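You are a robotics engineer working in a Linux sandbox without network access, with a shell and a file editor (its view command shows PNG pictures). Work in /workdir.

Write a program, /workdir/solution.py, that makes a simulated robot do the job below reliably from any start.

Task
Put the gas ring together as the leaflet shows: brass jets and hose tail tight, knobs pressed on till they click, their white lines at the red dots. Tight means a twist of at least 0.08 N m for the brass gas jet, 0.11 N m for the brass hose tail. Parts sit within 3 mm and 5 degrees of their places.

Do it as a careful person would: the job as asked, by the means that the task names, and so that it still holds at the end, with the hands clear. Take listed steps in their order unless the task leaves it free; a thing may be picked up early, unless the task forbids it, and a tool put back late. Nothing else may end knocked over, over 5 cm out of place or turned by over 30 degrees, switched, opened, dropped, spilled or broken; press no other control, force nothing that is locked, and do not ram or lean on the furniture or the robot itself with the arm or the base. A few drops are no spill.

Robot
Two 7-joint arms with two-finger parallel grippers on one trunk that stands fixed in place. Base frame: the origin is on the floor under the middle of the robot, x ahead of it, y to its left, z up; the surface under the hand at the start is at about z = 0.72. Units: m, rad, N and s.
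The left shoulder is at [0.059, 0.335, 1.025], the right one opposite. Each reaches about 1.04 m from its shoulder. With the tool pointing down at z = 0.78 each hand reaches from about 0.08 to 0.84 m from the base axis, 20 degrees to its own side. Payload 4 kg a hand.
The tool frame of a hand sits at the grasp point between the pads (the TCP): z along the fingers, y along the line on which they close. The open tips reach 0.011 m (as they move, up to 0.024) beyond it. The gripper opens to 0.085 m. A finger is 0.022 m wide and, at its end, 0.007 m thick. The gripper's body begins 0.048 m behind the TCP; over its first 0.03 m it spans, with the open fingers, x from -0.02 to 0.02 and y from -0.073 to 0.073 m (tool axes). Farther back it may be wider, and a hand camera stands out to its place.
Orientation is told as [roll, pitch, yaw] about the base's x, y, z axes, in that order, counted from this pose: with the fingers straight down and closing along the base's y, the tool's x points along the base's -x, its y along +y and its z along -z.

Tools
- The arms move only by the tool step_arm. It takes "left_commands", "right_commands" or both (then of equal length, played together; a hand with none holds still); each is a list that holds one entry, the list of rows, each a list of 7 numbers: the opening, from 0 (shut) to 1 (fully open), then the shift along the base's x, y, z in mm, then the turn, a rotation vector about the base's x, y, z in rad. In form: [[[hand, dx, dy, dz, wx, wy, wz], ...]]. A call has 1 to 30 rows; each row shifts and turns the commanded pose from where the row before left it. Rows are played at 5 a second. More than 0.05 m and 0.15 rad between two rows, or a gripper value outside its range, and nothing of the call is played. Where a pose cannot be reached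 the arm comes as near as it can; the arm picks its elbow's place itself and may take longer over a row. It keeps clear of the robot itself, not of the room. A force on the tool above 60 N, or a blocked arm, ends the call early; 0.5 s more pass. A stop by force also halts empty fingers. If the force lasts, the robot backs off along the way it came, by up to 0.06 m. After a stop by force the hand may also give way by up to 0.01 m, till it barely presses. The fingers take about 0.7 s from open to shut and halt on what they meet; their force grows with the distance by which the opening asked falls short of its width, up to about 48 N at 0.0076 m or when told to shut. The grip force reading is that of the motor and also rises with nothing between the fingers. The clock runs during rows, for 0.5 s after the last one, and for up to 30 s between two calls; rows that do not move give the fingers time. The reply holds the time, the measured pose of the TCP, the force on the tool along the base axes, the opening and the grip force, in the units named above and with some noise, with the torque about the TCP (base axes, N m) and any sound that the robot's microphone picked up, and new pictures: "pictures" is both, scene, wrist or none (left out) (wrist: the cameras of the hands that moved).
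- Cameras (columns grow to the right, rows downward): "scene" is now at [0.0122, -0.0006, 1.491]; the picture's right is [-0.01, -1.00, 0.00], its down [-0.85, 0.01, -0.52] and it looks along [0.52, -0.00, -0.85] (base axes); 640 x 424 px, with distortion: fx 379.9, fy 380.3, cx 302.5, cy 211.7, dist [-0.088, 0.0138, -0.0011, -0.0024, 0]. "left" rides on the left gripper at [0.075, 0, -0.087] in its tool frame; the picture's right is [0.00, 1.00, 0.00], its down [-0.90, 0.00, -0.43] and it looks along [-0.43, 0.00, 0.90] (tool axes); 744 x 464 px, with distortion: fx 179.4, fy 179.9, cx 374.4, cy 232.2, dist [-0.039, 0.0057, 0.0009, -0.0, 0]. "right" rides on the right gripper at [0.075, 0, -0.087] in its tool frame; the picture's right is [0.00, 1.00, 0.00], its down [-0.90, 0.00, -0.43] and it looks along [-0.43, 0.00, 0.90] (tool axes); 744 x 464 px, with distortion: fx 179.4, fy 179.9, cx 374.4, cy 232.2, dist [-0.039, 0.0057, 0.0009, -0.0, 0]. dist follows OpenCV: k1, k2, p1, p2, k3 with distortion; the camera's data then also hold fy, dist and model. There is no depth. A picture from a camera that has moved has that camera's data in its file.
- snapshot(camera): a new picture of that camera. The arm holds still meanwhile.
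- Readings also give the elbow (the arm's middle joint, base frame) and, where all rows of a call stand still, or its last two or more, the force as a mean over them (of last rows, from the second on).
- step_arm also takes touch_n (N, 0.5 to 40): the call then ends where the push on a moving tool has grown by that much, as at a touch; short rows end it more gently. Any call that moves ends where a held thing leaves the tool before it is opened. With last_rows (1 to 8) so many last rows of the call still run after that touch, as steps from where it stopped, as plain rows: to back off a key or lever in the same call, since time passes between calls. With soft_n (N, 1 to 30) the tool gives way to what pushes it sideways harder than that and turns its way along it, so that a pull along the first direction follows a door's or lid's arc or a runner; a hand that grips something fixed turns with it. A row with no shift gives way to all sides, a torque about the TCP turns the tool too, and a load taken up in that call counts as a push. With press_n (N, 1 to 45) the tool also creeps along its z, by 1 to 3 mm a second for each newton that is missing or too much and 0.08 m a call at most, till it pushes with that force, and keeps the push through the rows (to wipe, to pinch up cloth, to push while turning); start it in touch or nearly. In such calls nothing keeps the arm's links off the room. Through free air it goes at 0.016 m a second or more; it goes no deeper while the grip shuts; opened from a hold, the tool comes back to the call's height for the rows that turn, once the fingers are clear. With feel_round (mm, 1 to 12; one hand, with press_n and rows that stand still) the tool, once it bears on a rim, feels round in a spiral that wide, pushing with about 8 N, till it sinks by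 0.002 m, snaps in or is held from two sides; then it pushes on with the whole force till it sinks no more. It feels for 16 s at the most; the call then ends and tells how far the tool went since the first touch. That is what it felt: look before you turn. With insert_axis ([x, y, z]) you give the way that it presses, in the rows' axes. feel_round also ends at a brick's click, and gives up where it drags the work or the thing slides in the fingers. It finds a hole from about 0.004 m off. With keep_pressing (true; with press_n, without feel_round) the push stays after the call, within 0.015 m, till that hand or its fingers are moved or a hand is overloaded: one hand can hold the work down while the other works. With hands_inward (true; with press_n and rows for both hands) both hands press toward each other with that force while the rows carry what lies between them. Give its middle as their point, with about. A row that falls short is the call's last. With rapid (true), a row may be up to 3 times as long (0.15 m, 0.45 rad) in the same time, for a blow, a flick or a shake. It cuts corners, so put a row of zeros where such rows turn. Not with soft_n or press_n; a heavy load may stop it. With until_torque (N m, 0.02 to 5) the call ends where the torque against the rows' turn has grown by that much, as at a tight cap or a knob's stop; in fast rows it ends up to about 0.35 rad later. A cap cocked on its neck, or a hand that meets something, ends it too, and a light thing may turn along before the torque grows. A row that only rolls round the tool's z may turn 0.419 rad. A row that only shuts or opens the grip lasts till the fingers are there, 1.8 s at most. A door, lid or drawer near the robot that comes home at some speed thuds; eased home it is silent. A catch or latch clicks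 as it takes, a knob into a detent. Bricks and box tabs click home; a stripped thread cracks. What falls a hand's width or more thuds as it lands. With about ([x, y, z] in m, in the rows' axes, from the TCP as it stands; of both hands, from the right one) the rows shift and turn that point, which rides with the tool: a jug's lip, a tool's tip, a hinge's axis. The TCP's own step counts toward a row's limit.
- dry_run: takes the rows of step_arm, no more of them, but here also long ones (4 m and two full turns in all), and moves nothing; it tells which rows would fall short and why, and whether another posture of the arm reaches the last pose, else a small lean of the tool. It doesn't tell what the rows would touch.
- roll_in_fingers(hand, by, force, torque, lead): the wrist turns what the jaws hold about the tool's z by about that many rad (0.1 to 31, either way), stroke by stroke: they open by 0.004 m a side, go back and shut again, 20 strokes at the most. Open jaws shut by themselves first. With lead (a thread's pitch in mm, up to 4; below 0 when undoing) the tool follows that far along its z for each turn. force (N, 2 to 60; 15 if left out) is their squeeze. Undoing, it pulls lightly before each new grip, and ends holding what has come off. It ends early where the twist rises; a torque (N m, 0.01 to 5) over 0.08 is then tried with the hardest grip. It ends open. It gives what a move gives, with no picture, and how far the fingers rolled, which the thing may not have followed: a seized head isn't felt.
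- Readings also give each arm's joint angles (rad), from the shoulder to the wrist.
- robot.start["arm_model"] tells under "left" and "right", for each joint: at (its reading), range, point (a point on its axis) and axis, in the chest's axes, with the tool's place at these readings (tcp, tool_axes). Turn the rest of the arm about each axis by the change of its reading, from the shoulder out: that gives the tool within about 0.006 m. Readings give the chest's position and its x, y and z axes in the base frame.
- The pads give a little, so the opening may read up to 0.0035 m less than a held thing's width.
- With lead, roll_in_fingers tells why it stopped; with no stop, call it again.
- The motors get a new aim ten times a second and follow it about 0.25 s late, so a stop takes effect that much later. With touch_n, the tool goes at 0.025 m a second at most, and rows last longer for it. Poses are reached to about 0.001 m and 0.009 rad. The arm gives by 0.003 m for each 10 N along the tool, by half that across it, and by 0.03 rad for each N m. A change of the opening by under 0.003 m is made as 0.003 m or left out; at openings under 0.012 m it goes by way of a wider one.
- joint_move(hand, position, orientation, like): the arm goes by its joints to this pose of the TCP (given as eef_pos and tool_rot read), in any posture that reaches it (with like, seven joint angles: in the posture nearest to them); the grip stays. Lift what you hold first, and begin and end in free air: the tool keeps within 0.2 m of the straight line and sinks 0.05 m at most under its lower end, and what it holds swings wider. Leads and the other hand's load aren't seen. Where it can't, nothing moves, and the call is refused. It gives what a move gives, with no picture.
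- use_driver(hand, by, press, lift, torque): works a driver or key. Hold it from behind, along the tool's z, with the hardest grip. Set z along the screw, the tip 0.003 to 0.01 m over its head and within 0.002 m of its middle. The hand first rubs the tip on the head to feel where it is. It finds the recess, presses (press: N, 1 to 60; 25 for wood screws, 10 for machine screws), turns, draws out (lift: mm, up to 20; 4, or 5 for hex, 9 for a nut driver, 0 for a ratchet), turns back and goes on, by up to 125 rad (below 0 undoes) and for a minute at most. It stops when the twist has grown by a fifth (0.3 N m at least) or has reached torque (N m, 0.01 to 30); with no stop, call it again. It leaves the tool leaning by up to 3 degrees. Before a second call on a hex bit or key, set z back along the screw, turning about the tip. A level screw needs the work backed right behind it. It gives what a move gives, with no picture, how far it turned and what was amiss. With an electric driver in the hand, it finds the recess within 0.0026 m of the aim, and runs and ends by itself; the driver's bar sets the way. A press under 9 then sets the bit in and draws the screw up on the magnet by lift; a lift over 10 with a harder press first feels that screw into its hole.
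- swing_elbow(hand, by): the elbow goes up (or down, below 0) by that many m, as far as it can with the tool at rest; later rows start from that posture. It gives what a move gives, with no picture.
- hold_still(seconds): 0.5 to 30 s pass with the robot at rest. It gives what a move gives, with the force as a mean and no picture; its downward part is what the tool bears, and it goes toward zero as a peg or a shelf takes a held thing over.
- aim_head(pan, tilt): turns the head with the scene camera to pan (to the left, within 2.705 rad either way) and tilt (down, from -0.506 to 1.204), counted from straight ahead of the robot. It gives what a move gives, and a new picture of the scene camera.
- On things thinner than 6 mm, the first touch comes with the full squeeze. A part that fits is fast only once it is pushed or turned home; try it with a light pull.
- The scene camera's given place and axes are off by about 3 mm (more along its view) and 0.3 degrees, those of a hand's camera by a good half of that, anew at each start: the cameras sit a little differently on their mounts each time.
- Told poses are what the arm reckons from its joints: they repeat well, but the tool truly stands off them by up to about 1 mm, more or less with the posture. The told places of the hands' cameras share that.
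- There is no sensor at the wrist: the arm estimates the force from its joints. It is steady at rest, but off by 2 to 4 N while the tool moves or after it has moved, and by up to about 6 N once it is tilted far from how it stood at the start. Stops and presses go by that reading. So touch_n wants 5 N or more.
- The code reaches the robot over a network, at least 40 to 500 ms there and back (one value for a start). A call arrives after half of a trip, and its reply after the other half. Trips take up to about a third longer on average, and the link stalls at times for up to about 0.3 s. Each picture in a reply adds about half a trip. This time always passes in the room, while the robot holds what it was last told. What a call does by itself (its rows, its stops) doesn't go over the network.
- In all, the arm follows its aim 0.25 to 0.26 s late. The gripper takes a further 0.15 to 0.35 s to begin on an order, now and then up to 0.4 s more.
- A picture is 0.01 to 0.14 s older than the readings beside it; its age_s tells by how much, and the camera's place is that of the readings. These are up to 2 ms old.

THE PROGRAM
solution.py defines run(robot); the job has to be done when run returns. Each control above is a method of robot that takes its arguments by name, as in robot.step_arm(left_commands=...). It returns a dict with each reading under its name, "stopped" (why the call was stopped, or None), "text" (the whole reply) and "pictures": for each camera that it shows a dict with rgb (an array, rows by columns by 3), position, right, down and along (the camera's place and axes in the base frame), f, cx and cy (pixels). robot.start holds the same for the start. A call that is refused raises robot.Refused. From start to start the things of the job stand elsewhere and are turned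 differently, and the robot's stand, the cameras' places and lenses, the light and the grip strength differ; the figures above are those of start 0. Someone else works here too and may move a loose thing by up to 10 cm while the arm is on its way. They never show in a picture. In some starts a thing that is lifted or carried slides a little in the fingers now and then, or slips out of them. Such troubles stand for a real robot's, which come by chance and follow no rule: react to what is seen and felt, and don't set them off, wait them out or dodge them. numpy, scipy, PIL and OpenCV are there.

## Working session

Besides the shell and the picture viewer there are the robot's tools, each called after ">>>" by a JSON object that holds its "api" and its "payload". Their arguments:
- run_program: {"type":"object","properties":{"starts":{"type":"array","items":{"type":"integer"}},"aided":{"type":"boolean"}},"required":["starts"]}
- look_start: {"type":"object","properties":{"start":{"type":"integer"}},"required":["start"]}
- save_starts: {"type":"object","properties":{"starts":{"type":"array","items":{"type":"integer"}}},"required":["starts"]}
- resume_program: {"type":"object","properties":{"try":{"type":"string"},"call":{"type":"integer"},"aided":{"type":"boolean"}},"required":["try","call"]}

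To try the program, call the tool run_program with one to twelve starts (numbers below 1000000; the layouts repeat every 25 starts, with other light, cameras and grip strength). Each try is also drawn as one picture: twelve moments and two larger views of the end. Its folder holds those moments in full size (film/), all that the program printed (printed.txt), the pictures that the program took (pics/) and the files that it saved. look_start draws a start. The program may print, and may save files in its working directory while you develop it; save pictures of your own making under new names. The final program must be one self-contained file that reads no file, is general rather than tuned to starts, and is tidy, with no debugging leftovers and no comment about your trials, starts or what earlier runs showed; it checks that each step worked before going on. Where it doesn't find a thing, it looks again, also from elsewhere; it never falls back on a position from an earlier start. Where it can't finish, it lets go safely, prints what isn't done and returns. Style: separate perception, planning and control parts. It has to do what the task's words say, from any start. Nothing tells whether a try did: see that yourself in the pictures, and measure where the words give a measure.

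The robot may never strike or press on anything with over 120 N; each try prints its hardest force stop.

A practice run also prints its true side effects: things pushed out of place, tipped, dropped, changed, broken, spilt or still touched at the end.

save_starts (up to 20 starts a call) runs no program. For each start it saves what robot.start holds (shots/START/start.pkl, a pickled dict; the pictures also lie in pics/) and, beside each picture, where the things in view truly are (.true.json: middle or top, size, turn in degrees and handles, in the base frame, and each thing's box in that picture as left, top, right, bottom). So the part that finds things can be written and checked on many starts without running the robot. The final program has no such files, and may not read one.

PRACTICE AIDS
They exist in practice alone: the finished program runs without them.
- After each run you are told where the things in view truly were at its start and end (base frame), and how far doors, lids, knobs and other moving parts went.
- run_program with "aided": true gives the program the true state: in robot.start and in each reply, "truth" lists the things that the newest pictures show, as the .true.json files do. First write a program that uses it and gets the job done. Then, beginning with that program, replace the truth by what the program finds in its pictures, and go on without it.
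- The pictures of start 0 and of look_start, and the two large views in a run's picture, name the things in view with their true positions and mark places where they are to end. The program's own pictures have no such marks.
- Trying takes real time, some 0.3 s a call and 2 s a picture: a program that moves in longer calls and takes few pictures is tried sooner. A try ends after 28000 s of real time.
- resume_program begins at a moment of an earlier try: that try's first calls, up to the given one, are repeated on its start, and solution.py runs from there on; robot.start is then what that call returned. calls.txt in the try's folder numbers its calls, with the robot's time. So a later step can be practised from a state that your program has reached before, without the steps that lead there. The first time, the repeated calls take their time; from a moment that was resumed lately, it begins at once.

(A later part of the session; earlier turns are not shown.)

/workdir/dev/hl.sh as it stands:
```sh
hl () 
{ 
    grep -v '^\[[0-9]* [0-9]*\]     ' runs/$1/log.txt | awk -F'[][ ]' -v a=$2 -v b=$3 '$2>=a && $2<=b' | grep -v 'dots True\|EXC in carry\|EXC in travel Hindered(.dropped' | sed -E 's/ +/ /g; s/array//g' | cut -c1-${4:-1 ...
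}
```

```bash
cd /workdir && source dev/hl.sh && hl 022_start174 0 1300 150 | grep -v '^\[[0-9]* [0-9]*\] \(pan\|drip\|large\|small\|burner\|hose\|knob\|gas\|find_parts\|SWEEP\|inspect False\)' | cut -c1-150 | head -150
```

```text
[7 21] calibrate (([-2.4, -1.1, -0.4, -0.8, -0.3, -0.1]), ([693.4, -57.7, 772.3]), np.float64(-0.29))
[15 48] calibrate (([-1.6, 0.7, -0.2, -0.9, 0.4, 0.3]), ([692.9, -57.1, 772.4]), np.float64(-0.08))
[32 86] take_stock
[32 86] ===== hose tail
[36 125] inspect True [29, 30, 31, 32] hose tail [563.1 -75.2 738.8] tilt 104 yaw 31 score 0.55 TRUE err [ 0.1 -0.2 -0.2] tilt 106 yaw -178.0 z [0.723
[36 125] plan hose tail ('left', '', 22, 51, 53, (([620.4, -56.3, 776.9]), 0))
[38 133] confirm view 33 hose tail [563.2 -75.3 738.8] tilt 105 yaw 33 score 0.55 TRUE err [ 0.2 -0.3 -0.2] tilt 106 yaw -178.0 z [0.723, 0.754] moved
[45 144] DROP hose tail at [599.5 32.8 792.2]
[49 152] SEARCH hose tail [582.1 32.3 787.6]
[57 173] inspect True [38, 39, 40, 41] hose tail [545.2 27.2 738.8] tilt 104 yaw -14 score 0.61 TRUE err [-0.8 0.2 -0.2] tilt 106 yaw -79.0 z [0.72, 0
[57 173] FOUND hose tail [545.2 27.2 738.8] tilt 104 yaw -14 score 0.61 TRUE err [-0.8 0.2 -0.2] tilt 106 yaw -79.0 z [0.72, 0.758]
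[57 173] RECHECK []
[57 173] recheck done
[57 173] plan hose tail ('left', '', 22, 23, 16, (([637.7, -56.3, 786.4]), 106))
[58 179] confirm view 42 hose tail [545.1 27.1 738.9] tilt 104 yaw -16 score 0.60 TRUE err [-0.9 0.1 -0.1] tilt 106 yaw -79.0 z [0.72, 0.758] moved [-
[65 190] DROP hose tail at [ 575.3 -102.5 791.8]
[68 196] SEARCH hose tail [583. -86.9 787.2]
[74 212] inspect True [47, 48] hose tail [ 577.4 -101.1 748.4] tilt 0 yaw 1 score 0.60 TRUE err [ 0.4 -0.1 0.4] tilt 0 yaw 72.0 z [0.73, 0.766]
[74 212] FOUND hose tail [ 577.4 -101.1 748.4] tilt 0 yaw 1 score 0.60 TRUE err [ 0.4 -0.1 0.4] tilt 0 yaw 72.0 z [0.73, 0.766]
[74 212] RECHECK []
[74 212] recheck done
[74 212] plan hose tail ('left', '', 22, 19, 19, 'seat')
[76 218] confirm view 49 hose tail [ 577. -101.4 748.4] tilt 0 yaw 0 score 0.45 TRUE err [ 0. -0.4 0.4] tilt 0 yaw 72.0 z [0.73, 0.766] moved [-0.4 -0
[85 234] deliver True off [ 0. 0.2 -0. ] o 0.0217
[87 236] sits_on hose tail True [0. 0. 3.]
[89 240] inspect True [50, 51] hose tail [772.6 -57.1 798.4] tilt 0 yaw -30 score 0.68 TRUE err [-0.4 -0.1 0.4] tilt 0 yaw 40.0 z [0.78, 0.816]
[89 240] sits_on hose tail True [-0.3 0.2 3. ]
[91 244] measure_stove (([-0.3, 0.5, -0. ]), np.float64(0.18))
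[91 244] ===== left gas jet
[91 244] plan gas jet ('left', '', 19, 10, 10, 'seat')
[92 246] confirm view 54 gas jet [533.5 -11.6 739.4] tilt 0 yaw 1 score 0.56 TRUE err [-0.5 0.4 0.4] tilt 0 yaw 69.0 z [0.73, 0.748] moved [-0.3 0.3 0
[99 257] DROP gas jet at [ 582.7 -200.4 777.9]
[102 263] SEARCH left gas jet [ 582.7 -200.3 786.9]
[110 282] inspect True [59, 60, 61, 62] gas jet [ 554.3 -200.6 740. ] tilt 144 yaw 170 score 0.63 TRUE err [0.3 0.4 0. ] tilt 143 yaw 75.0 z [0.725, 0
[110 282] FOUND gas jet [ 554.3 -200.6 740. ] tilt 144 yaw 170 score 0.63 TRUE err [0.3 0.4 0. ] tilt 143 yaw 75.0 z [0.725, 0.754]
[110 282] RECHECK []
[110 282] recheck done
[110 282] plan gas jet ('right', '', 19, 18, 45, (([621.9, -65.1, 781.9]), 90))
[111 287] confirm view 63 gas jet [ 554.4 -200.6 740. ] tilt 144 yaw 169 score 0.59 TRUE err [ 0.4 0.4 -0. ] tilt 143 yaw 75.0 z [0.725, 0.754] moved 
[119 299] DROP gas jet at [578.8 -1.8 798.4]
[123 309] SEARCH left gas jet [584.2 -1.9 791.1]
[131 330] inspect True [68, 69, 70, 71] gas jet [579.2 -15.4 739.4] tilt 147 yaw 57 score 0.59 TRUE err [ 0.2 -0.4 -0.6] tilt 144 yaw 46.0 z [0.725, 0
[131 330] FOUND gas jet [579.2 -15.4 739.4] tilt 147 yaw 57 score 0.59 TRUE err [ 0.2 -0.4 -0.6] tilt 144 yaw 46.0 z [0.725, 0.754]
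[131 330] RECHECK []
[131 330] recheck done
[131 330] plan gas jet ('right', 'ROUGH', 23, 10, 10, (([622.6, -60.6, 788.9]), 147))
[133 337] confirm view 72 gas jet [579.1 -15.3 739.3] tilt 147 yaw 57 score 0.61 TRUE err [ 0.1 -0.3 -0.7] tilt 144 yaw 46.0 z [0.725, 0.754] moved [-
[136 342] rough clamp True 0.0192 49.6 [-3.8 -1.3 1.4]
[142 352] deliver True off [-0.2 0.5 -0.9] o 0.0192
[148 362] inspect True [73, 74, 75, 76] gas jet [620.1 -61.2 781.8] tilt 144 yaw 91 score 0.73 TRUE err [ 0.1 -0.2 -0.2] tilt 143 yaw 58.0 z [0.767, 0
[148 362] plan gas jet ('right', '', 19, 55, 0, (([629.4, -56.3, 781.9]), 90))
[149 368] confirm view 77 gas jet [620.1 -61.2 781.9] tilt 143 yaw 91 score 0.74 TRUE err [ 0.1 -0.2 -0.1] tilt 143 yaw 58.0 z [0.767, 0.796] moved [-
[157 381] deliver True off [-0. 0.4 -0.1] o 0.0189
[163 391] inspect True [78, 79, 80, 81] gas jet [620.4 -58. 781.4] tilt 90 yaw -1 score 0.73 TRUE err [-0.6 -0. 0.4] tilt 90 yaw 90.0 z [0.77, 0.793]
[163 391] plan gas jet ('left', '', 19, 37, 53, (([620.4, -56.3, 776.9]), 0))
[165 398] confirm view 82 gas jet [620.4 -58. 781.3] tilt 91 yaw -1 score 0.72 TRUE err [-0.6 -0. 0.3] tilt 90 yaw 90.0 z [0.77, 0.793] moved [-0. -0.
[171 412] deliver True off [ 0.5 0. -3.8] o 0.0183
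[175 419] inspect True [83, 84] gas jet [621.2 -56.1 781.4] tilt 0 yaw -163 score 0.73 TRUE err [ 0.2 -0.1 0.4] tilt 0 yaw -88.0 z [0.772, 0.79]
[175 419] plan gas jet ('left', '', 19, 10, 10, 'seat')
[176 423] confirm view 85 gas jet [621. -55.9 781.4] tilt 0 yaw -167 score 0.63 TRUE err [-0. 0.1 0.4] tilt 0 yaw -88.0 z [0.772, 0.79] moved [-0.3 0.
[184 436] deliver True off [0. 0.1 0.1] o 0.0183
[186 438] sits_on left gas jet True [0. 0. 3.]
[188 442] inspect True [86, 87] gas jet [716.9 40. 798.4] tilt 0 yaw -120 score 0.67 TRUE err [-0.1 -0. 0.4] tilt 0 yaw -43.0 z [0.789, 0.807]
[188 442] sits_on left gas jet True [-0.1 0.1 3. ]
[190 445] measure_stove (([-0.3, 0.4, 0. ]), np.float64(0.2))
[190 445] ===== right gas jet
[190 445] plan gas jet ('right', '', 19, 0, 0, 'seat')
[192 451] confirm view 90 gas jet [ 529.1 -162.8 739.4] tilt 0 yaw 1 score 0.66 TRUE err [0.1 0.2 0.4] tilt 0 yaw -125.0 z [0.73, 0.748] moved [ 0.1 -
[199 461] DROP gas jet at [583.5 4. 780.8]
[202 466] SEARCH right gas jet [583.5 4. 789.8]
[210 485] inspect True [95, 96, 97, 98] gas jet [567. 2.7 739.4] tilt 180 yaw -166 score 0.65 TRUE err [-0. -0.3 0.4] tilt 180 yaw 7.0 z [0.73, 0.748]
[210 485] FOUND gas jet [567. 2.7 739.4] tilt 180 yaw -166 score 0.65 TRUE err [-0. -0.3 0.4] tilt 180 yaw 7.0 z [0.73, 0.748]
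[210 485] RECHECK []
[210 485] recheck done
[210 485] plan gas jet ('right', '', 19, 58, 32, (([627.2, -62.1, 781.9]), 90))
[212 494] confirm view 99 gas jet [567.5 2.9 739.4] tilt 180 yaw -166 score 0.62 TRUE err [ 0.5 -0.1 0.4] tilt 180 yaw 7.0 z [0.73, 0.748] moved [0.6 
[219 505] DROP gas jet at [579.3 -15.3 796.7]
[223 514] SEARCH right gas jet [579.2 -15.3 787.7]
[231 532] inspect True [104, 105, 106, 107] gas jet [570.2 -14.3 739.5] tilt 144 yaw 168 score 0.63 TRUE err [ 0.2 0.7 -0.5] tilt 143 yaw 12.0 z [0.72
[231 532] FOUND gas jet [570.2 -14.3 739.5] tilt 144 yaw 168 score 0.63 TRUE err [ 0.2 0.7 -0.5] tilt 143 yaw 12.0 z [0.725, 0.754]
[231 532] RECHECK []
[231 532] recheck done
[231 532] plan gas jet ('right', '', 19, 7, 60, (([621.9, -65.1, 781.9]), 90))
[232 538] confirm view 108 gas jet [570.3 -14.3 739.6] tilt 144 yaw 169 score 0.64 TRUE err [ 0.3 0.7 -0.4] tilt 143 yaw 12.0 z [0.725, 0.754] moved [
[240 553] deliver True off [-0.2 0.1 -0.3] o 0.0189
[246 564] inspect True [109, 110, 111, 112] gas jet [618.8 -56.6 781.9] tilt 88 yaw -73 score 0.69 TRUE err [-0.2 0.4 0.9] tilt 90 yaw -171.0 z [0.77,
[246 564] plan gas jet ('left', '', 19, 50, 38, 'seat')
[248 570] confirm view 113 gas jet [618.8 -56.6 781.9] tilt 89 yaw -73 score 0.69 TRUE err [-0.2 0.4 0.9] tilt 90 yaw -171.0 z [0.77, 0.793] moved [-0
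[256 586] deliver True off [-0.2 0.5 0.6] o 0.0189
[258 588] sits_on right gas jet True [0. 0. 3.]
[261 598] inspect True [114, 115] gas jet [ 716.8 -153.9 798.4] tilt 0 yaw 106 score 0.61 TRUE err [-0.2 0.1 0.4] tilt 0 yaw 85.0 z [0.789, 0.807]
[261 598] sits_on right gas jet True [0. 0.3 3. ]
[263 603] measure_stove (([0.2, 0.2, 0. ]), np.float64(-0.04))
[263 603] ===== left knob
[268 615] inspect True [118, 119, 120, 121] knob [500.7 106.9 736.4] tilt 28 yaw 18 score 0.59 TRUE err [-0.3 -0.1 -0.6] tilt 29 yaw -159.0 z [0.718, 
[268 615] plan knob ('left', '', 33, 14, 19, 'seat')
[269 620] confirm view 122 knob [500.7 106.9 736.3] tilt 28 yaw 18 score 0.60 TRUE err [-0.3 -0.1 -0.7] tilt 29 yaw -159.0 z [0.718, 0.755] spinerr -3
[277 632] HEARD thud, thud
[277 632] DROP knob at [582.2 -62.9 784.9]
[280 637] SEARCH left knob [577.6 -64.3 793.7]
[391 929] FOUND knob [771.5 372.5 751.5] tilt 117 yaw -165 score 0.37 TRUE err [270.5 265.5 14.5] tilt 29 yaw -159.0 z [0.718, 0.755] spinerr 174
[391 929] RECHECK []
[391 929] recheck done
[391 929] plan knob ('left', 'ROUGH', 35, 19, 19, (([625.1, -48.8, 794.2]), 117))
[392 935] confirm view 225 knob [771.5 372.5 751.5] tilt 117 yaw -165 score 0.37 TRUE err [270.5 265.5 14.5] tilt 29 yaw -159.0 z [0.718, 0.755] spine
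[395 942] rough clamp True 0.0341 35.3 [ 1.4 -1.3 -0.3]
[401 955] deliver True off [0.3 0.4 3.6] o 0.0335
[407 965] SEARCH left knob [620.6 -55.9 793.1]
[418 999] HEARD thud
[516 1250] FOUND knob [ 774.4 -439.7 746.8] tilt 122 yaw -40 score 0.38 TRUE err [ 244.4 -222.7 6.8] tilt 0 yaw -151.0 z [0.73, 0.75] spinerr -69
[516 1250] plan knob ('right', 'ROUGH', 34, 10, 10, (([628. , -59.9, 794.9]), 122))
[517 1254] confirm view 332 None moved None
[520 1259] SEARCH left knob [ 774.4 -439.7 746.8]
[625 1533] FOUND knob [ 774.8 -441.2 746.1] tilt 120 yaw -66 score 0.39 TRUE err [ 244.8 -224.2 6.1] tilt 0 yaw -151.0 z [0.73, 0.75] spinerr -95
[625 1533] plan knob ('right', 'ROUGH', 34, 10, 10, (([628.3, -59.7, 794.7]), 120))
[626 1537] confirm view 431 None moved None
[629 1541] SEARCH left knob [ 774.8 -441.2 746.1]
[741 1832] FOUND knob [ 777.4 -399.2 742.4] tilt 121 yaw -113 score 0.36 TRUE err [ 247.4 -182.2 2.4] tilt 0 yaw -151.0 z [0.73, 0.75] spinerr -142
[741 1832] plan knob ('right', 'ROUGH', 34, 28, 28, (([628.5, -53.4, 794.7]), 121))
[742 1838] confirm view 538 knob [ 777.4 -399.2 742.4] tilt 121 yaw -113 score 0.36 TRUE err [ 247.4 -182.2 2.4] tilt 0 yaw -151.0 z [0.73, 0.75] spin
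[745 1843] rough clamp False 0.0387 28.7 [0.2 1.1 6.5]
[745 1843] EXC in take Hindered("the fingers didn't close on the part")
[748 1850] SEARCH left knob [ 777.4 -399.2 742.4]
[848 2108] FOUND knob [ 775.7 -444.9 743.3] tilt 120 yaw -63 score 0.36 TRUE err [ 245.7 -227.9 3.3] tilt 0 yaw -151.0 z [0.73, 0.75] spinerr -92
[848 2108] plan knob ('right', 'ROUGH', 36, 28, 28, (([698.4, -59.6, 794.6]), 120))
[849 2112] confirm view 633 knob [ 775.7 -444.9 743.3] tilt 120 yaw -63 score 0.36 TRUE err [ 245.7 -227.9 3.3] tilt 0 yaw -151.0 z [0.73, 0.75] spine
[852 2118] rough clamp True 0.0329 38.7 [-1.2 -2.7 4.4]
[858 2130] deliver True off [ 0.2 -0.3 -0.4] o 0.0332
[864 2141] SEARCH left knob [690.5 -56.6 789.2]
[870 2161] dots False [[], [None, None]]
[872 2164] measure_stove None
[875 2170] measure_stove None
[877 2174] dots False [[], [None]]
[879 2178] measure_stove None
[882 2183] measure_stove None
[888 2198] dots False [[], [None, None]]
[890 2202] measure_stove (([ 0.4, -0. , 0. ]), np.float64(0.18))
[952 2348] EXC in search Unfinished("the left knob can't be found")
[952 2348] EXC in fit_part Unfinished("the left knob can't be found")
[952 2348] GAVE UP Unfinished("the left knob can't be found")
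[955 2360] ===== right knob
[955 2360] plan knob ('right', '', 33, 0, 0, 'seat')
[956 2363] confirm view 720 knob [ 530.3 -217. 740.4] tilt 0 yaw 28 score 0.54 TRUE err [0.3 0. 0.4] tilt 0 yaw -151.0 z [0.73, 0.75] spinerr -1 moved
[963 2374] DROP knob at [ 576.6 -197.8 778.3]
[966 2379] SEARCH right knob [ 576.6 -197.8 788.3]
[974 2401] inspect True [725, 726, 727, 728] knob [ 512.9 -192.5 740.3] tilt 180 yaw 45 score 0.58 TRUE err [-17.1 24.5 0.3] tilt 0 yaw -151.0 z [0.73
[974 2401] FOUND knob [ 512.9 -192.5 740.3] tilt 180 yaw 45 score 0.58 TRUE err [-17.1 24.5 0.3] tilt 0 yaw -151.0 z [0.73, 0.75] spinerr 16
[974 2401] RECHECK []
[974 2401] recheck done
[974 2401] plan knob ('right', '', 33, 58, 30, (([628. , -62.7, 788.9]), 92))
```

View /workdir/runs/022_start174/film.png

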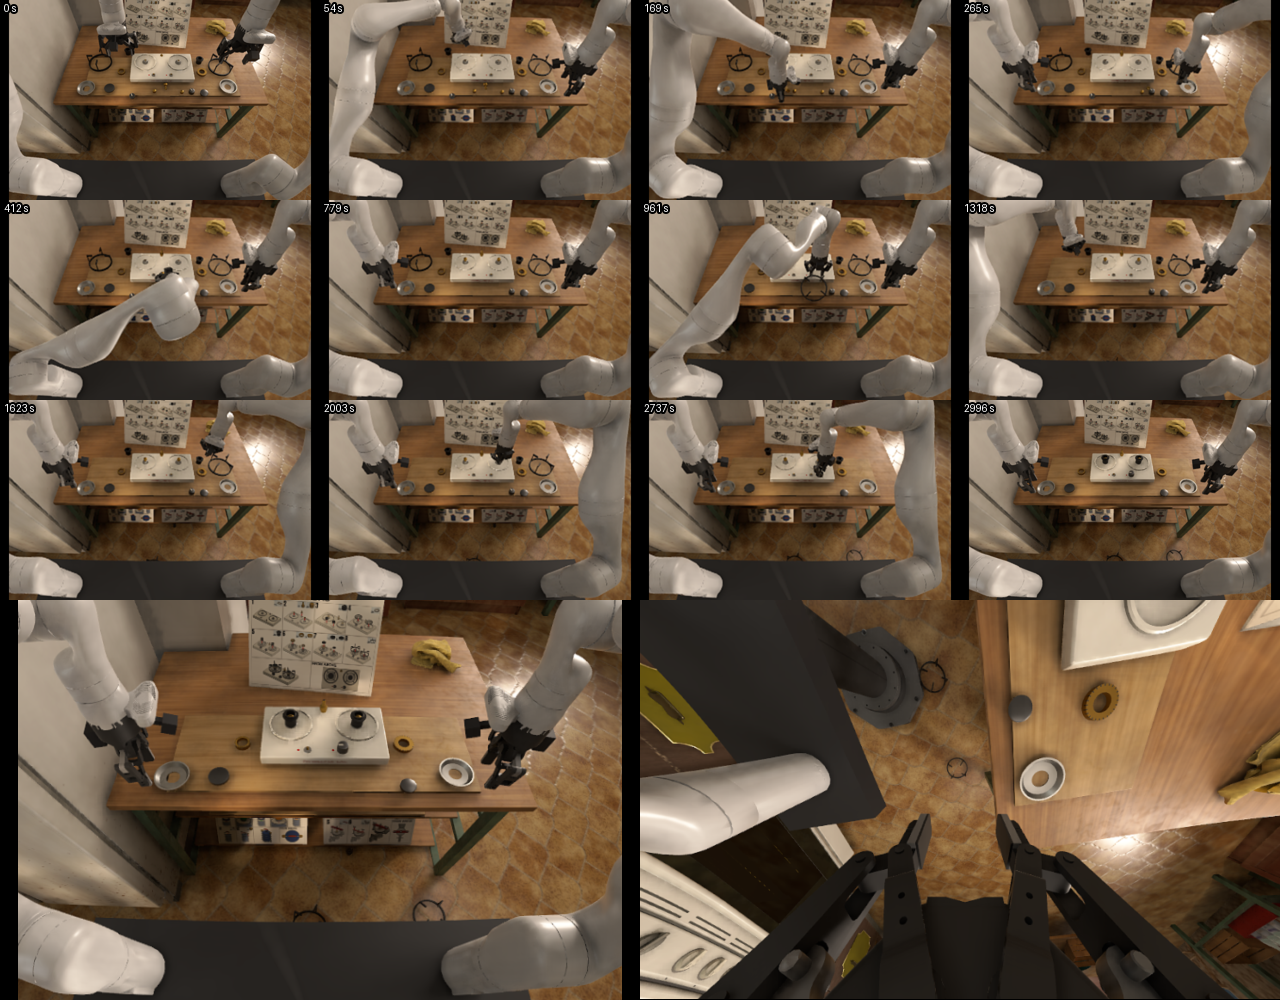

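```bash
cd /workdir && source dev/hl.sh && hl 022_start177 0 1800 150 | grep  'DROP\|FOUND\|plan \|HEARD\|=====\|rough\|EXC\|GAVE' | cut -c1-150 | head -90; echo; hl 022_start172 660 1200 150 | grep  'DROP\|FOUND\|plan \|HEARD\|=====\|rough\|EXC\|GAVE' | cut -c1-130; echo;  hl 022_start180 0 1200 150 | grep  'DROP\|FOUND\|plan \|HEARD\|=====\|rough\|EXC\|GAVE' | cut -c1-130
```

```text
[34 95] ===== hose tail
[34 95] plan hose tail ('left', '', 22, 19, 19, 'seat')
[43 143] DROP hose tail at [581.7 127.9 776.9]
[54 172] FOUND hose tail [550.7 126.2 737.8] tilt 105 yaw -6 score 0.59 TRUE err [-0.3 0.2 -1.2] tilt 106 yaw -85.0 z [0.72, 0.758]
[54 172] plan hose tail ('right', '', 22, 44, 61, (([618.9, 42. , 776.1]), 0))
[63 190] DROP hose tail at [594.6 122.3 797.3]
[74 219] FOUND hose tail [539.2 130.9 738.2] tilt 106 yaw 10 score 0.69 TRUE err [-0.8 -0.1 -0.8] tilt 106 yaw -111.0 z [0.723, 0.755]
[74 219] plan hose tail ('right', '', 22, 0, 0, (([636.2, 42. , 785.6]), 106))
[90 256] plan hose tail ('right', '', 22, 62, 45, (([618.9, 42. , 776.1]), 0))
[102 286] plan hose tail ('left', '', 22, 19, 19, 'seat')
[109 305] EXC in travel Hindered('stopped in row 8 (left hand): the held thing left the tool; the commanded pose is now the 
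[118 330] FOUND hose tail [693.4 44.7 789.6] tilt 0 yaw 1 score 0.72 TRUE err [-0.6 -0.3 -0.4] tilt 0 yaw -40.0 z [0.772, 0.808]
[118 330] plan hose tail ('left', '', 22, 19, 19, 'seat')
[133 357] ===== left gas jet
[133 357] plan gas jet ('left', '', 19, 0, 0, 'seat')
[141 370] DROP gas jet at [582.9 64.9 783.9]
[152 396] FOUND gas jet [541.5 63.9 738.9] tilt 90 yaw 1 score 0.72 TRUE err [-0.5 -0.1 -0.1] tilt 90 yaw 92.0 z [0.728, 0.751]
[152 396] plan gas jet ('right', '', 19, 14, 57, (([615.8, 42. , 774.8]), 20))
[161 415] DROP gas jet at [570.7 -50.5 787.4]
[172 442] FOUND gas jet [577.4 -60.8 738.7] tilt 91 yaw 5 score 0.61 TRUE err [-1.6 -0.8 -0.3] tilt 90 yaw 69.0 z [0.728, 0.751]
[172 442] plan gas jet ('left', 'ROUGH', 23, 19, 19, (([610.5, 45.2, 781.3]), 91))
[177 456] rough clamp True 0.0183 44.0 [-1.5 -1.5 1.4]
[189 478] plan gas jet ('left', '', 19, 12, 57, (([615.8, 42. , 774.8]), 20))
[202 507] plan gas jet ('left', '', 19, 0, 0, 'seat')
[217 536] ===== right gas jet
[217 536] plan gas jet ('right', '', 19, 10, 10, 'seat')
[226 556] DROP gas jet at [578.7 7.2 779.9]
[235 579] FOUND gas jet [578.9 7.4 738.6] tilt 0 yaw -7 score 0.62 TRUE err [-1.1 -0.6 -0.4] tilt 0 yaw -49.0 z [0.73, 0.748]
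[235 579] plan gas jet ('right', '', 19, 10, 10, 'seat')
[245 599] DROP gas jet at [581.8 -46.7 777.7]
[256 626] FOUND gas jet [573.8 -55.1 738. ] tilt 89 yaw -7 score 0.54 TRUE err [-1.2 -0.1 -1. ] tilt 90 yaw -67.0 z [0.728, 0.751]
[256 626] plan gas jet ('left', 'ROUGH', 23, 10, 10, (([627.2, 45.4, 781.1]), 89))
[261 639] rough clamp True 0.0188 43.8 [-1.4 -0.5 0.8]
[273 660] plan gas jet ('right', '', 19, 62, 28, 'seat')
[287 695] ===== left knob
[287 695] plan knob ('left', '', 33, 0, 0, 'seat')
[297 718] DROP knob at [576.9 87.8 780.4]
[308 749] FOUND knob [545.1 88. 739.5] tilt 180 yaw 0 score 0.58 TRUE err [-0.9 -0. -0.5] tilt 180 yaw -134.0 z [0.73, 0.75] spinerr -46
[308 749] plan knob ('right', '', 33, 45, 46, (([626.6, 35.6, 788.1]), 92))
[324 785] plan knob ('right', '', 33, 31, 61, (([618.9, 42. , 771.6]), 0))
[338 826] plan knob ('left', '', 33, 0, 0, 'seat')
[357 870] HEARD snap
[361 876] ===== right knob
[361 876] plan knob ('right', '', 33, 0, 0, 'seat')
[370 896] HEARD thud, thud
[370 896] DROP knob at [ 577.4 -102.4 777.5]
[477 1204] FOUND knob [808.6 424.9 733.4] tilt 80 yaw 171 score 0.37 TRUE err [190.6 332.9 -51.6] tilt 0 yaw -91.0 z [0.775, 0.795] spinerr 82
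[477 1204] plan knob None
[597 1562] FOUND knob [808.4 428.1 735.1] tilt 84 yaw 124 score 0.39 TRUE err [190.4 336.1 -49.9] tilt 0 yaw -91.0 z [0.775, 0.795] spinerr 35
[597 1562] plan knob None
[718 1917] FOUND knob [805.3 424.7 743.9] tilt 113 yaw -97 score 0.38 TRUE err [187.3 332.7 -41.1] tilt 0 yaw -91.0 z [0.775, 0.795] spinerr 174
[718 1917] plan knob None
[838 2269] FOUND knob [808.9 426.8 732.4] tilt 86 yaw -143 score 0.39 TRUE err [190.9 334.8 -52.6] tilt 0 yaw -91.0 z [0.775, 0.795] spinerr 128
[838 2269] plan knob None
[956 2613] FOUND knob [804.8 424.1 745. ] tilt 113 yaw -97 score 0.39 TRUE err [186.8 332.1 -40. ] tilt 0 yaw -91.0 z [0.775, 0.795] spinerr 174
[956 2613] plan knob None
[1071 2951] FOUND knob [808.5 424.2 736.4] tilt 80 yaw 179 score 0.39 TRUE err [190.5 332.2 -48.6] tilt 0 yaw -91.0 z [0.775, 0.795] spinerr 90
[1071 2951] plan knob None
[1124 3108] FOUND knob [804.4 425.9 746.5] tilt 114 yaw 31 score 0.40 TRUE err [186.4 333.9 -38.5] tilt 0 yaw -91.0 z [0.775, 0.795] spinerr -58
[1124 3108] plan knob None
[1242 3448] FOUND knob [809.3 425.5 730. ] tilt 88 yaw -169 score 0.37 TRUE err [191.3 333.5 -55. ] tilt 0 yaw -91.0 z [0.775, 0.795] spinerr 102
[1242 3448] plan knob None
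[1294 3601] FOUND knob [804.8 425.4 745.1] tilt 113 yaw -100 score 0.40 TRUE err [186.8 333.4 -39.9] tilt 0 yaw -91.0 z [0.775, 0.795] spinerr 171
[1294 3601] plan knob None
[1414 3950] FOUND knob [805.1 424.4 744.8] tilt 111 yaw -96 score 0.38 TRUE err [187.1 332.4 -40.2] tilt 0 yaw -91.0 z [0.775, 0.795] spinerr 175
[1414 3950] plan knob None
[1535 4305] FOUND knob [805. 424.3 744.7] tilt 113 yaw -100 score 0.38 TRUE err [187. 332.3 -40.3] tilt 0 yaw -91.0 z [0.775, 0.795] spinerr 171
[1535 4305] plan knob None
[1587 4452] FOUND knob [804.5 425.5 746. ] tilt 113 yaw 35 score 0.41 TRUE err [186.5 333.5 -39. ] tilt 0 yaw -91.0 z [0.775, 0.795] spinerr -54
[1587 4452] plan knob None
[1674 4707] FOUND knob [808.5 427. 734.9] tilt 84 yaw 155 score 0.40 TRUE err [190.5 335. -50.1] tilt 0 yaw -91.0 z [0.775, 0.795] spinerr 66
[1674 4707] plan knob None
[1677 4719] EXC in fit_part Unfinished("the right knob can't be placed: no arm can take it as it lies")
[1677 4719] GAVE UP Unfinished("the right knob can't be placed: no arm can take it as it lies")
[1677 4719] ===== left burner throat
[1677 4719] plan burner throat ('left', '', 46, 10, 10, 'seat')
[1685 4736] DROP burner throat at [565.4 -10.3 777.1]
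[1694 4759] FOUND burner throat [565.1 -10.9 748.6] tilt 0 yaw 0 score 0.51 TRUE err [-0.9 0.1 -0.4] tilt 0 yaw 97.0 z [0.73, 0.768]
[1694 4759] plan burner throat ('left', '', 46, 10, 10, 'seat')
[1709 4793] ===== right burner throat
[1709 4793] plan burner throat ('right', '', 46, 10, 10, 'seat')
[1715 4807] EXC in travel Hindered('stopped in row 4 (right hand): the held thing left the tool; the commanded pose is now the
[1717 4810] DROP burner throat at [ 771. -171.2 824.3]
[1726 4834] FOUND burner throat [ 792.5 -178.6 748.6] tilt 0 yaw 2 score 0.59 TRUE err [-1.5 0.4 -0.4] tilt 0 yaw -2.0 z [0.73, 0.768]
[1726 4834] ===== left burner throat
[1729 4842] plan burner throat ('right', '', 46, 19, 19, 'seat')

[665 1901] EXC in fit_part Unfinished("the hose tail can't be placed: no arm can take it as it lies")
[665 1901] GAVE UP Unfinished("the hose tail can't be placed: no arm can take it as it lies")
[668 1906] ===== left gas jet
[668 1906] plan gas jet ('left', '', 19, 0, 0, 'seat')
[676 1922] DROP gas jet at [579.1 166.9 778.7]
[685 1944] FOUND gas jet [579.2 167.2 739.4] tilt 0 yaw -168 score 0.60 TRUE err [0.2 0.2 0.4] tilt 0 yaw 76.0 z [0.73, 0.748]
[685 1944] plan gas jet ('left', '', 19, 10, 10, 'seat')
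[694 1962] DROP gas jet at [585.3 177.4 778.6]
[705 1990] FOUND gas jet [545.9 187.6 739. ] tilt 90 yaw 3 score 0.68 TRUE err [ 0.9 -0.4 -0. ] tilt 90 yaw 75.0 z [0.728, 0.751]
[705 1990] plan gas jet ('left', 'ROUGH', 23, 0, 0, (([689.4, 48. , 782. ]), 90))
[709 2000] rough clamp True 0.0229 46.2 [1.7 0.4 2.4]
[731 2048] FOUND gas jet [696.7 61.8 780.8] tilt 88 yaw -10 score 0.72 TRUE err [ 0.7 -0.2 -0.2] tilt 90 yaw -98.0 z [0.77, 0.793]
[731 2048] plan gas jet ('left', '', 19, 13, 15, (([707.2, 45.9, 781.9]), 90))
[736 2062] EXC in reach Hindered('the fingers met something on their way in')
[736 2062] EXC in take Hindered('the fingers met something on their way in')
[747 2091] FOUND gas jet [696.5 61.9 780.9] tilt 91 yaw -7 score 0.75 TRUE err [ 0.5 -0.1 -0.1] tilt 90 yaw -98.0 z [0.77, 0.793]
[747 2091] plan gas jet ('left', '', 19, 1, 15, (([707.2, 45.9, 781.9]), 90))
[750 2101] EXC in reach Hindered('the fingers met something on their way in')
[750 2101] EXC in take Hindered('the fingers met something on their way in')
[761 2129] FOUND gas jet [696.6 62. 780.9] tilt 91 yaw -6 score 0.74 TRUE err [ 0.6 -0. -0.1] tilt 90 yaw -98.0 z [0.77, 0.793]
[761 2129] plan gas jet ('right', '', 19, 17, 15, (([707.2, 45.9, 781.9]), 90))
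[767 2145] EXC in travel Hindered('stopped in row 5 (right hand): the held thing left the tool; the commanded pose is now the
[778 2175] FOUND gas jet [739.7 64.4 780.8] tilt 89 yaw -4 score 0.70 TRUE err [-0.3 -0.6 -0.2] tilt 90 yaw -66.0 z [0.77, 0.793]
[778 2175] plan gas jet ('left', 'ROUGH', 19, 10, 10, (([706.4, 49.5, 781.9]), 89))
[782 2184] rough clamp True 0.0181 46.1 [ 4.1 -1.6 3.2]
[793 2203] plan gas jet ('left', '', 19, 52, 38, 'seat')
[808 2238] ===== right gas jet
[808 2238] plan gas jet ('right', '', 19, 10, 10, 'seat')
[817 2260] DROP gas jet at [578.9 190.3 778. ]
[826 2283] FOUND gas jet [578.5 190.6 739.4] tilt 0 yaw -1 score 0.63 TRUE err [ 0.5 -0.4 0.4] tilt 0 yaw 83.0 z [0.73, 0.748]
[826 2283] plan gas jet ('left', '', 19, 10, 10, 'seat')
[835 2303] DROP gas jet at [581.5 104.7 781.7]
[846 2331] FOUND gas jet [515.4 110.6 738.8] tilt 90 yaw 4 score 0.62 TRUE err [ 0.4 0.6 -0.2] tilt 90 yaw -49.0 z [0.728, 0.751]
[846 2331] plan gas jet ('left', '', 19, 45, 45, (([698.2, 45.9, 776.9]), 0))
[857 2357] plan gas jet ('right', '', 19, 10, 10, 'seat')
[874 2394] ===== left knob
[874 2394] plan knob ('left', '', 33, 0, 0, 'seat')
[883 2414] DROP knob at [576.9 97.1 783.5]
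[930 2551] FOUND knob [580.1 97.2 747.5] tilt 106 yaw 56 score 0.41 TRUE err [4.1 0.2 0.5] tilt 90 yaw 90.0 z [0.728, 0.765] spine
[930 2551] plan knob ('right', '', 33, 45, 61, (([528.2, 105.9, 730.4]), 0))
[947 2605] plan knob ('left', '', 33, 0, 0, 'seat')
[966 2644] HEARD snap
[970 2650] ===== right knob
[975 2665] plan knob ('right', '', 33, 9, 10, 'seat')
[983 2684] DROP knob at [574.4 54. 801.5]
[992 2709] FOUND knob [574.4 54.6 740.4] tilt 0 yaw -108 score 0.53 TRUE err [ 0.4 -0.4 0.4] tilt 0 yaw 72.0 z [0.73, 0.75] spiner
[992 2709] plan knob ('right', '', 33, 10, 10, (([528.2, 45.9, 730.4]), 0))
[1007 2745] plan knob ('right', '', 33, 0, 0, 'seat')
[1021 2779] plan knob ('right', '', 33, 0, 0, 'seat')
[1042 2822] HEARD snap
[1046 2828] ===== left burner throat
[1046 2828] plan burner throat ('left', '', 46, 19, 19, 'seat')
[1055 2850] DROP burner throat at [569.6 -71.4 778.4]
[1066 2879] FOUND burner throat [567.7 -70.6 747.2] tilt 2 yaw -0 score 0.56 TRUE err [ 0.7 -0.6 -1.8] tilt 0 yaw 130.0 z [0.73, 0
[1066 2879] plan burner throat ('left', '', 46, 9, 10, 'seat')
[1081 2916] ===== right burner throat
[1086 2932] plan burner throat ('right', '', 46, 18, 38, 'seat')
[1095 2952] DROP burner throat at [559.4 -61.4 784.7]
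[1106 2982] FOUND burner throat [568.4 -56. 747.5] tilt 2 yaw 0 score 0.58 TRUE err [ 0.4 -1. -1.5] tilt 0 yaw -170.0 z [0.73, 0.7
[1106 2982] ===== left burner throat
[1109 2993] plan burner throat ('right', '', 46, 9, 10, 'seat')

[35 101] ===== hose tail
[35 101] plan hose tail ('left', '', 22, 19, 19, 'seat')
[44 151] DROP hose tail at [577.8 125.8 779. ]
[53 175] FOUND hose tail [578.7 126.3 748.6] tilt 0 yaw -1 score 0.58 TRUE err [-0.3 0.3 0.6] tilt 0 yaw -123.0 z [0.73, 0.766]
[53 175] plan hose tail ('right', '', 22, 19, 19, 'seat')
[63 198] DROP hose tail at [807.2 -31.5 783.7]
[74 230] FOUND hose tail [854.2 -34.8 729.3] tilt 106 yaw -5 score 0.68 TRUE err [0.2 0.2 0.3] tilt 106 yaw -99.0 z [0.711, 0.747]
[74 230] plan hose tail ('right', '', 22, 29, 29, (([623.3, 25.5, 786.7]), 106))
[89 265] plan hose tail ('left', '', 22, 61, 45, (([620.3, 42.5, 777.1]), 0))
[103 301] plan hose tail ('left', '', 22, 19, 19, 'seat')
[118 332] ===== left gas jet
[118 332] plan gas jet ('left', '', 19, 0, 0, 'seat')
[126 346] DROP gas jet at [581.6 73.6 780.9]
[135 368] FOUND gas jet [580.1 74. 739.6] tilt 0 yaw -173 score 0.60 TRUE err [0.1 0. 0.6] tilt 0 yaw -136.0 z [0.73, 0.748]
[135 368] plan gas jet ('left', '', 19, 10, 10, 'seat')
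[144 388] DROP gas jet at [578.6 157.7 777.8]
[154 412] FOUND gas jet [571.5 165.6 739.6] tilt 0 yaw -3 score 0.65 TRUE err [0.5 0.6 0.6] tilt 0 yaw 171.0 z [0.73, 0.748]
[154 412] plan gas jet ('left', '', 19, 10, 10, 'seat')
[169 442] ===== right gas jet
[169 442] plan gas jet ('right', '', 19, 10, 10, 'seat')
[178 462] DROP gas jet at [584.5 183. 778.3]
[189 488] FOUND gas jet [572.7 175.4 739.6] tilt 145 yaw 105 score 0.64 TRUE err [-0.3 0.4 -0.4] tilt 143 yaw 67.0 z [0.725, 0.754
[189 488] plan gas jet ('right', '', 19, 19, 45, (([621.8, 33.7, 782.1]), 90))
[198 510] DROP gas jet at [587. -37.5 794.7]
[209 537] FOUND gas jet [579. -43.7 740.2] tilt 145 yaw 81 score 0.63 TRUE err [0. 0.3 0.2] tilt 143 yaw -1.0 z [0.724, 0.755]
[209 537] plan gas jet ('right', '', 19, 25, 60, (([621.8, 33.7, 782.1]), 90))
[225 575] plan gas jet ('left', '', 19, 51, 38, 'seat')
[241 612] ===== left knob
[241 612] plan knob ('left', '', 33, 0, 0, 'seat')
[249 630] DROP knob at [578.4 146.8 778.5]
[258 657] FOUND knob [575.1 148.3 740.6] tilt 0 yaw 104 score 0.51 TRUE err [0.1 0.3 0.6] tilt 0 yaw -77.0 z [0.73, 0.75] spinerr 
[258 657] plan knob ('right', '', 33, 10, 10, 'seat')
[277 698] HEARD snap
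[281 704] ===== right knob
[281 704] plan knob ('left', '', 33, 0, 0, 'seat')
[290 726] DROP knob at [575.1 176.1 777.9]
[299 751] FOUND knob [574.8 176. 740.6] tilt 0 yaw 20 score 0.54 TRUE err [-0.2 0. 0.6] tilt 0 yaw -157.0 z [0.73, 0.75] spinerr -
[299 751] plan knob ('left', '', 33, 10, 10, 'seat')
[321 801] HEARD snap
[325 807] ===== left burner throat
[325 807] plan burner throat ('left', '', 46, 19, 19, 'seat')
[333 824] DROP burner throat at [566.6 168.7 778.5]
[342 850] FOUND burner throat [567.3 168.8 749.6] tilt 0 yaw 1 score 0.57 TRUE err [ 0.3 -0.2 0.6] tilt 0 yaw -132.0 z [0.73, 0.76
[342 850] plan burner throat ('left', '', 46, 10, 10, 'seat')
[356 885] ===== right burner throat
[356 885] plan burner throat ('right', '', 46, 19, 19, 'seat')
[365 905] DROP burner throat at [828.1 -70.9 778.4]
[374 931] FOUND burner throat [819.8 -80.8 739.6] tilt 0 yaw -0 score 0.57 TRUE err [-0.2 0.2 0.6] tilt 0 yaw -155.0 z [0.72, 0.75
[374 931] ===== left burner throat
[377 941] plan burner throat ('right', '', 46, 19, 19, 'seat')
```

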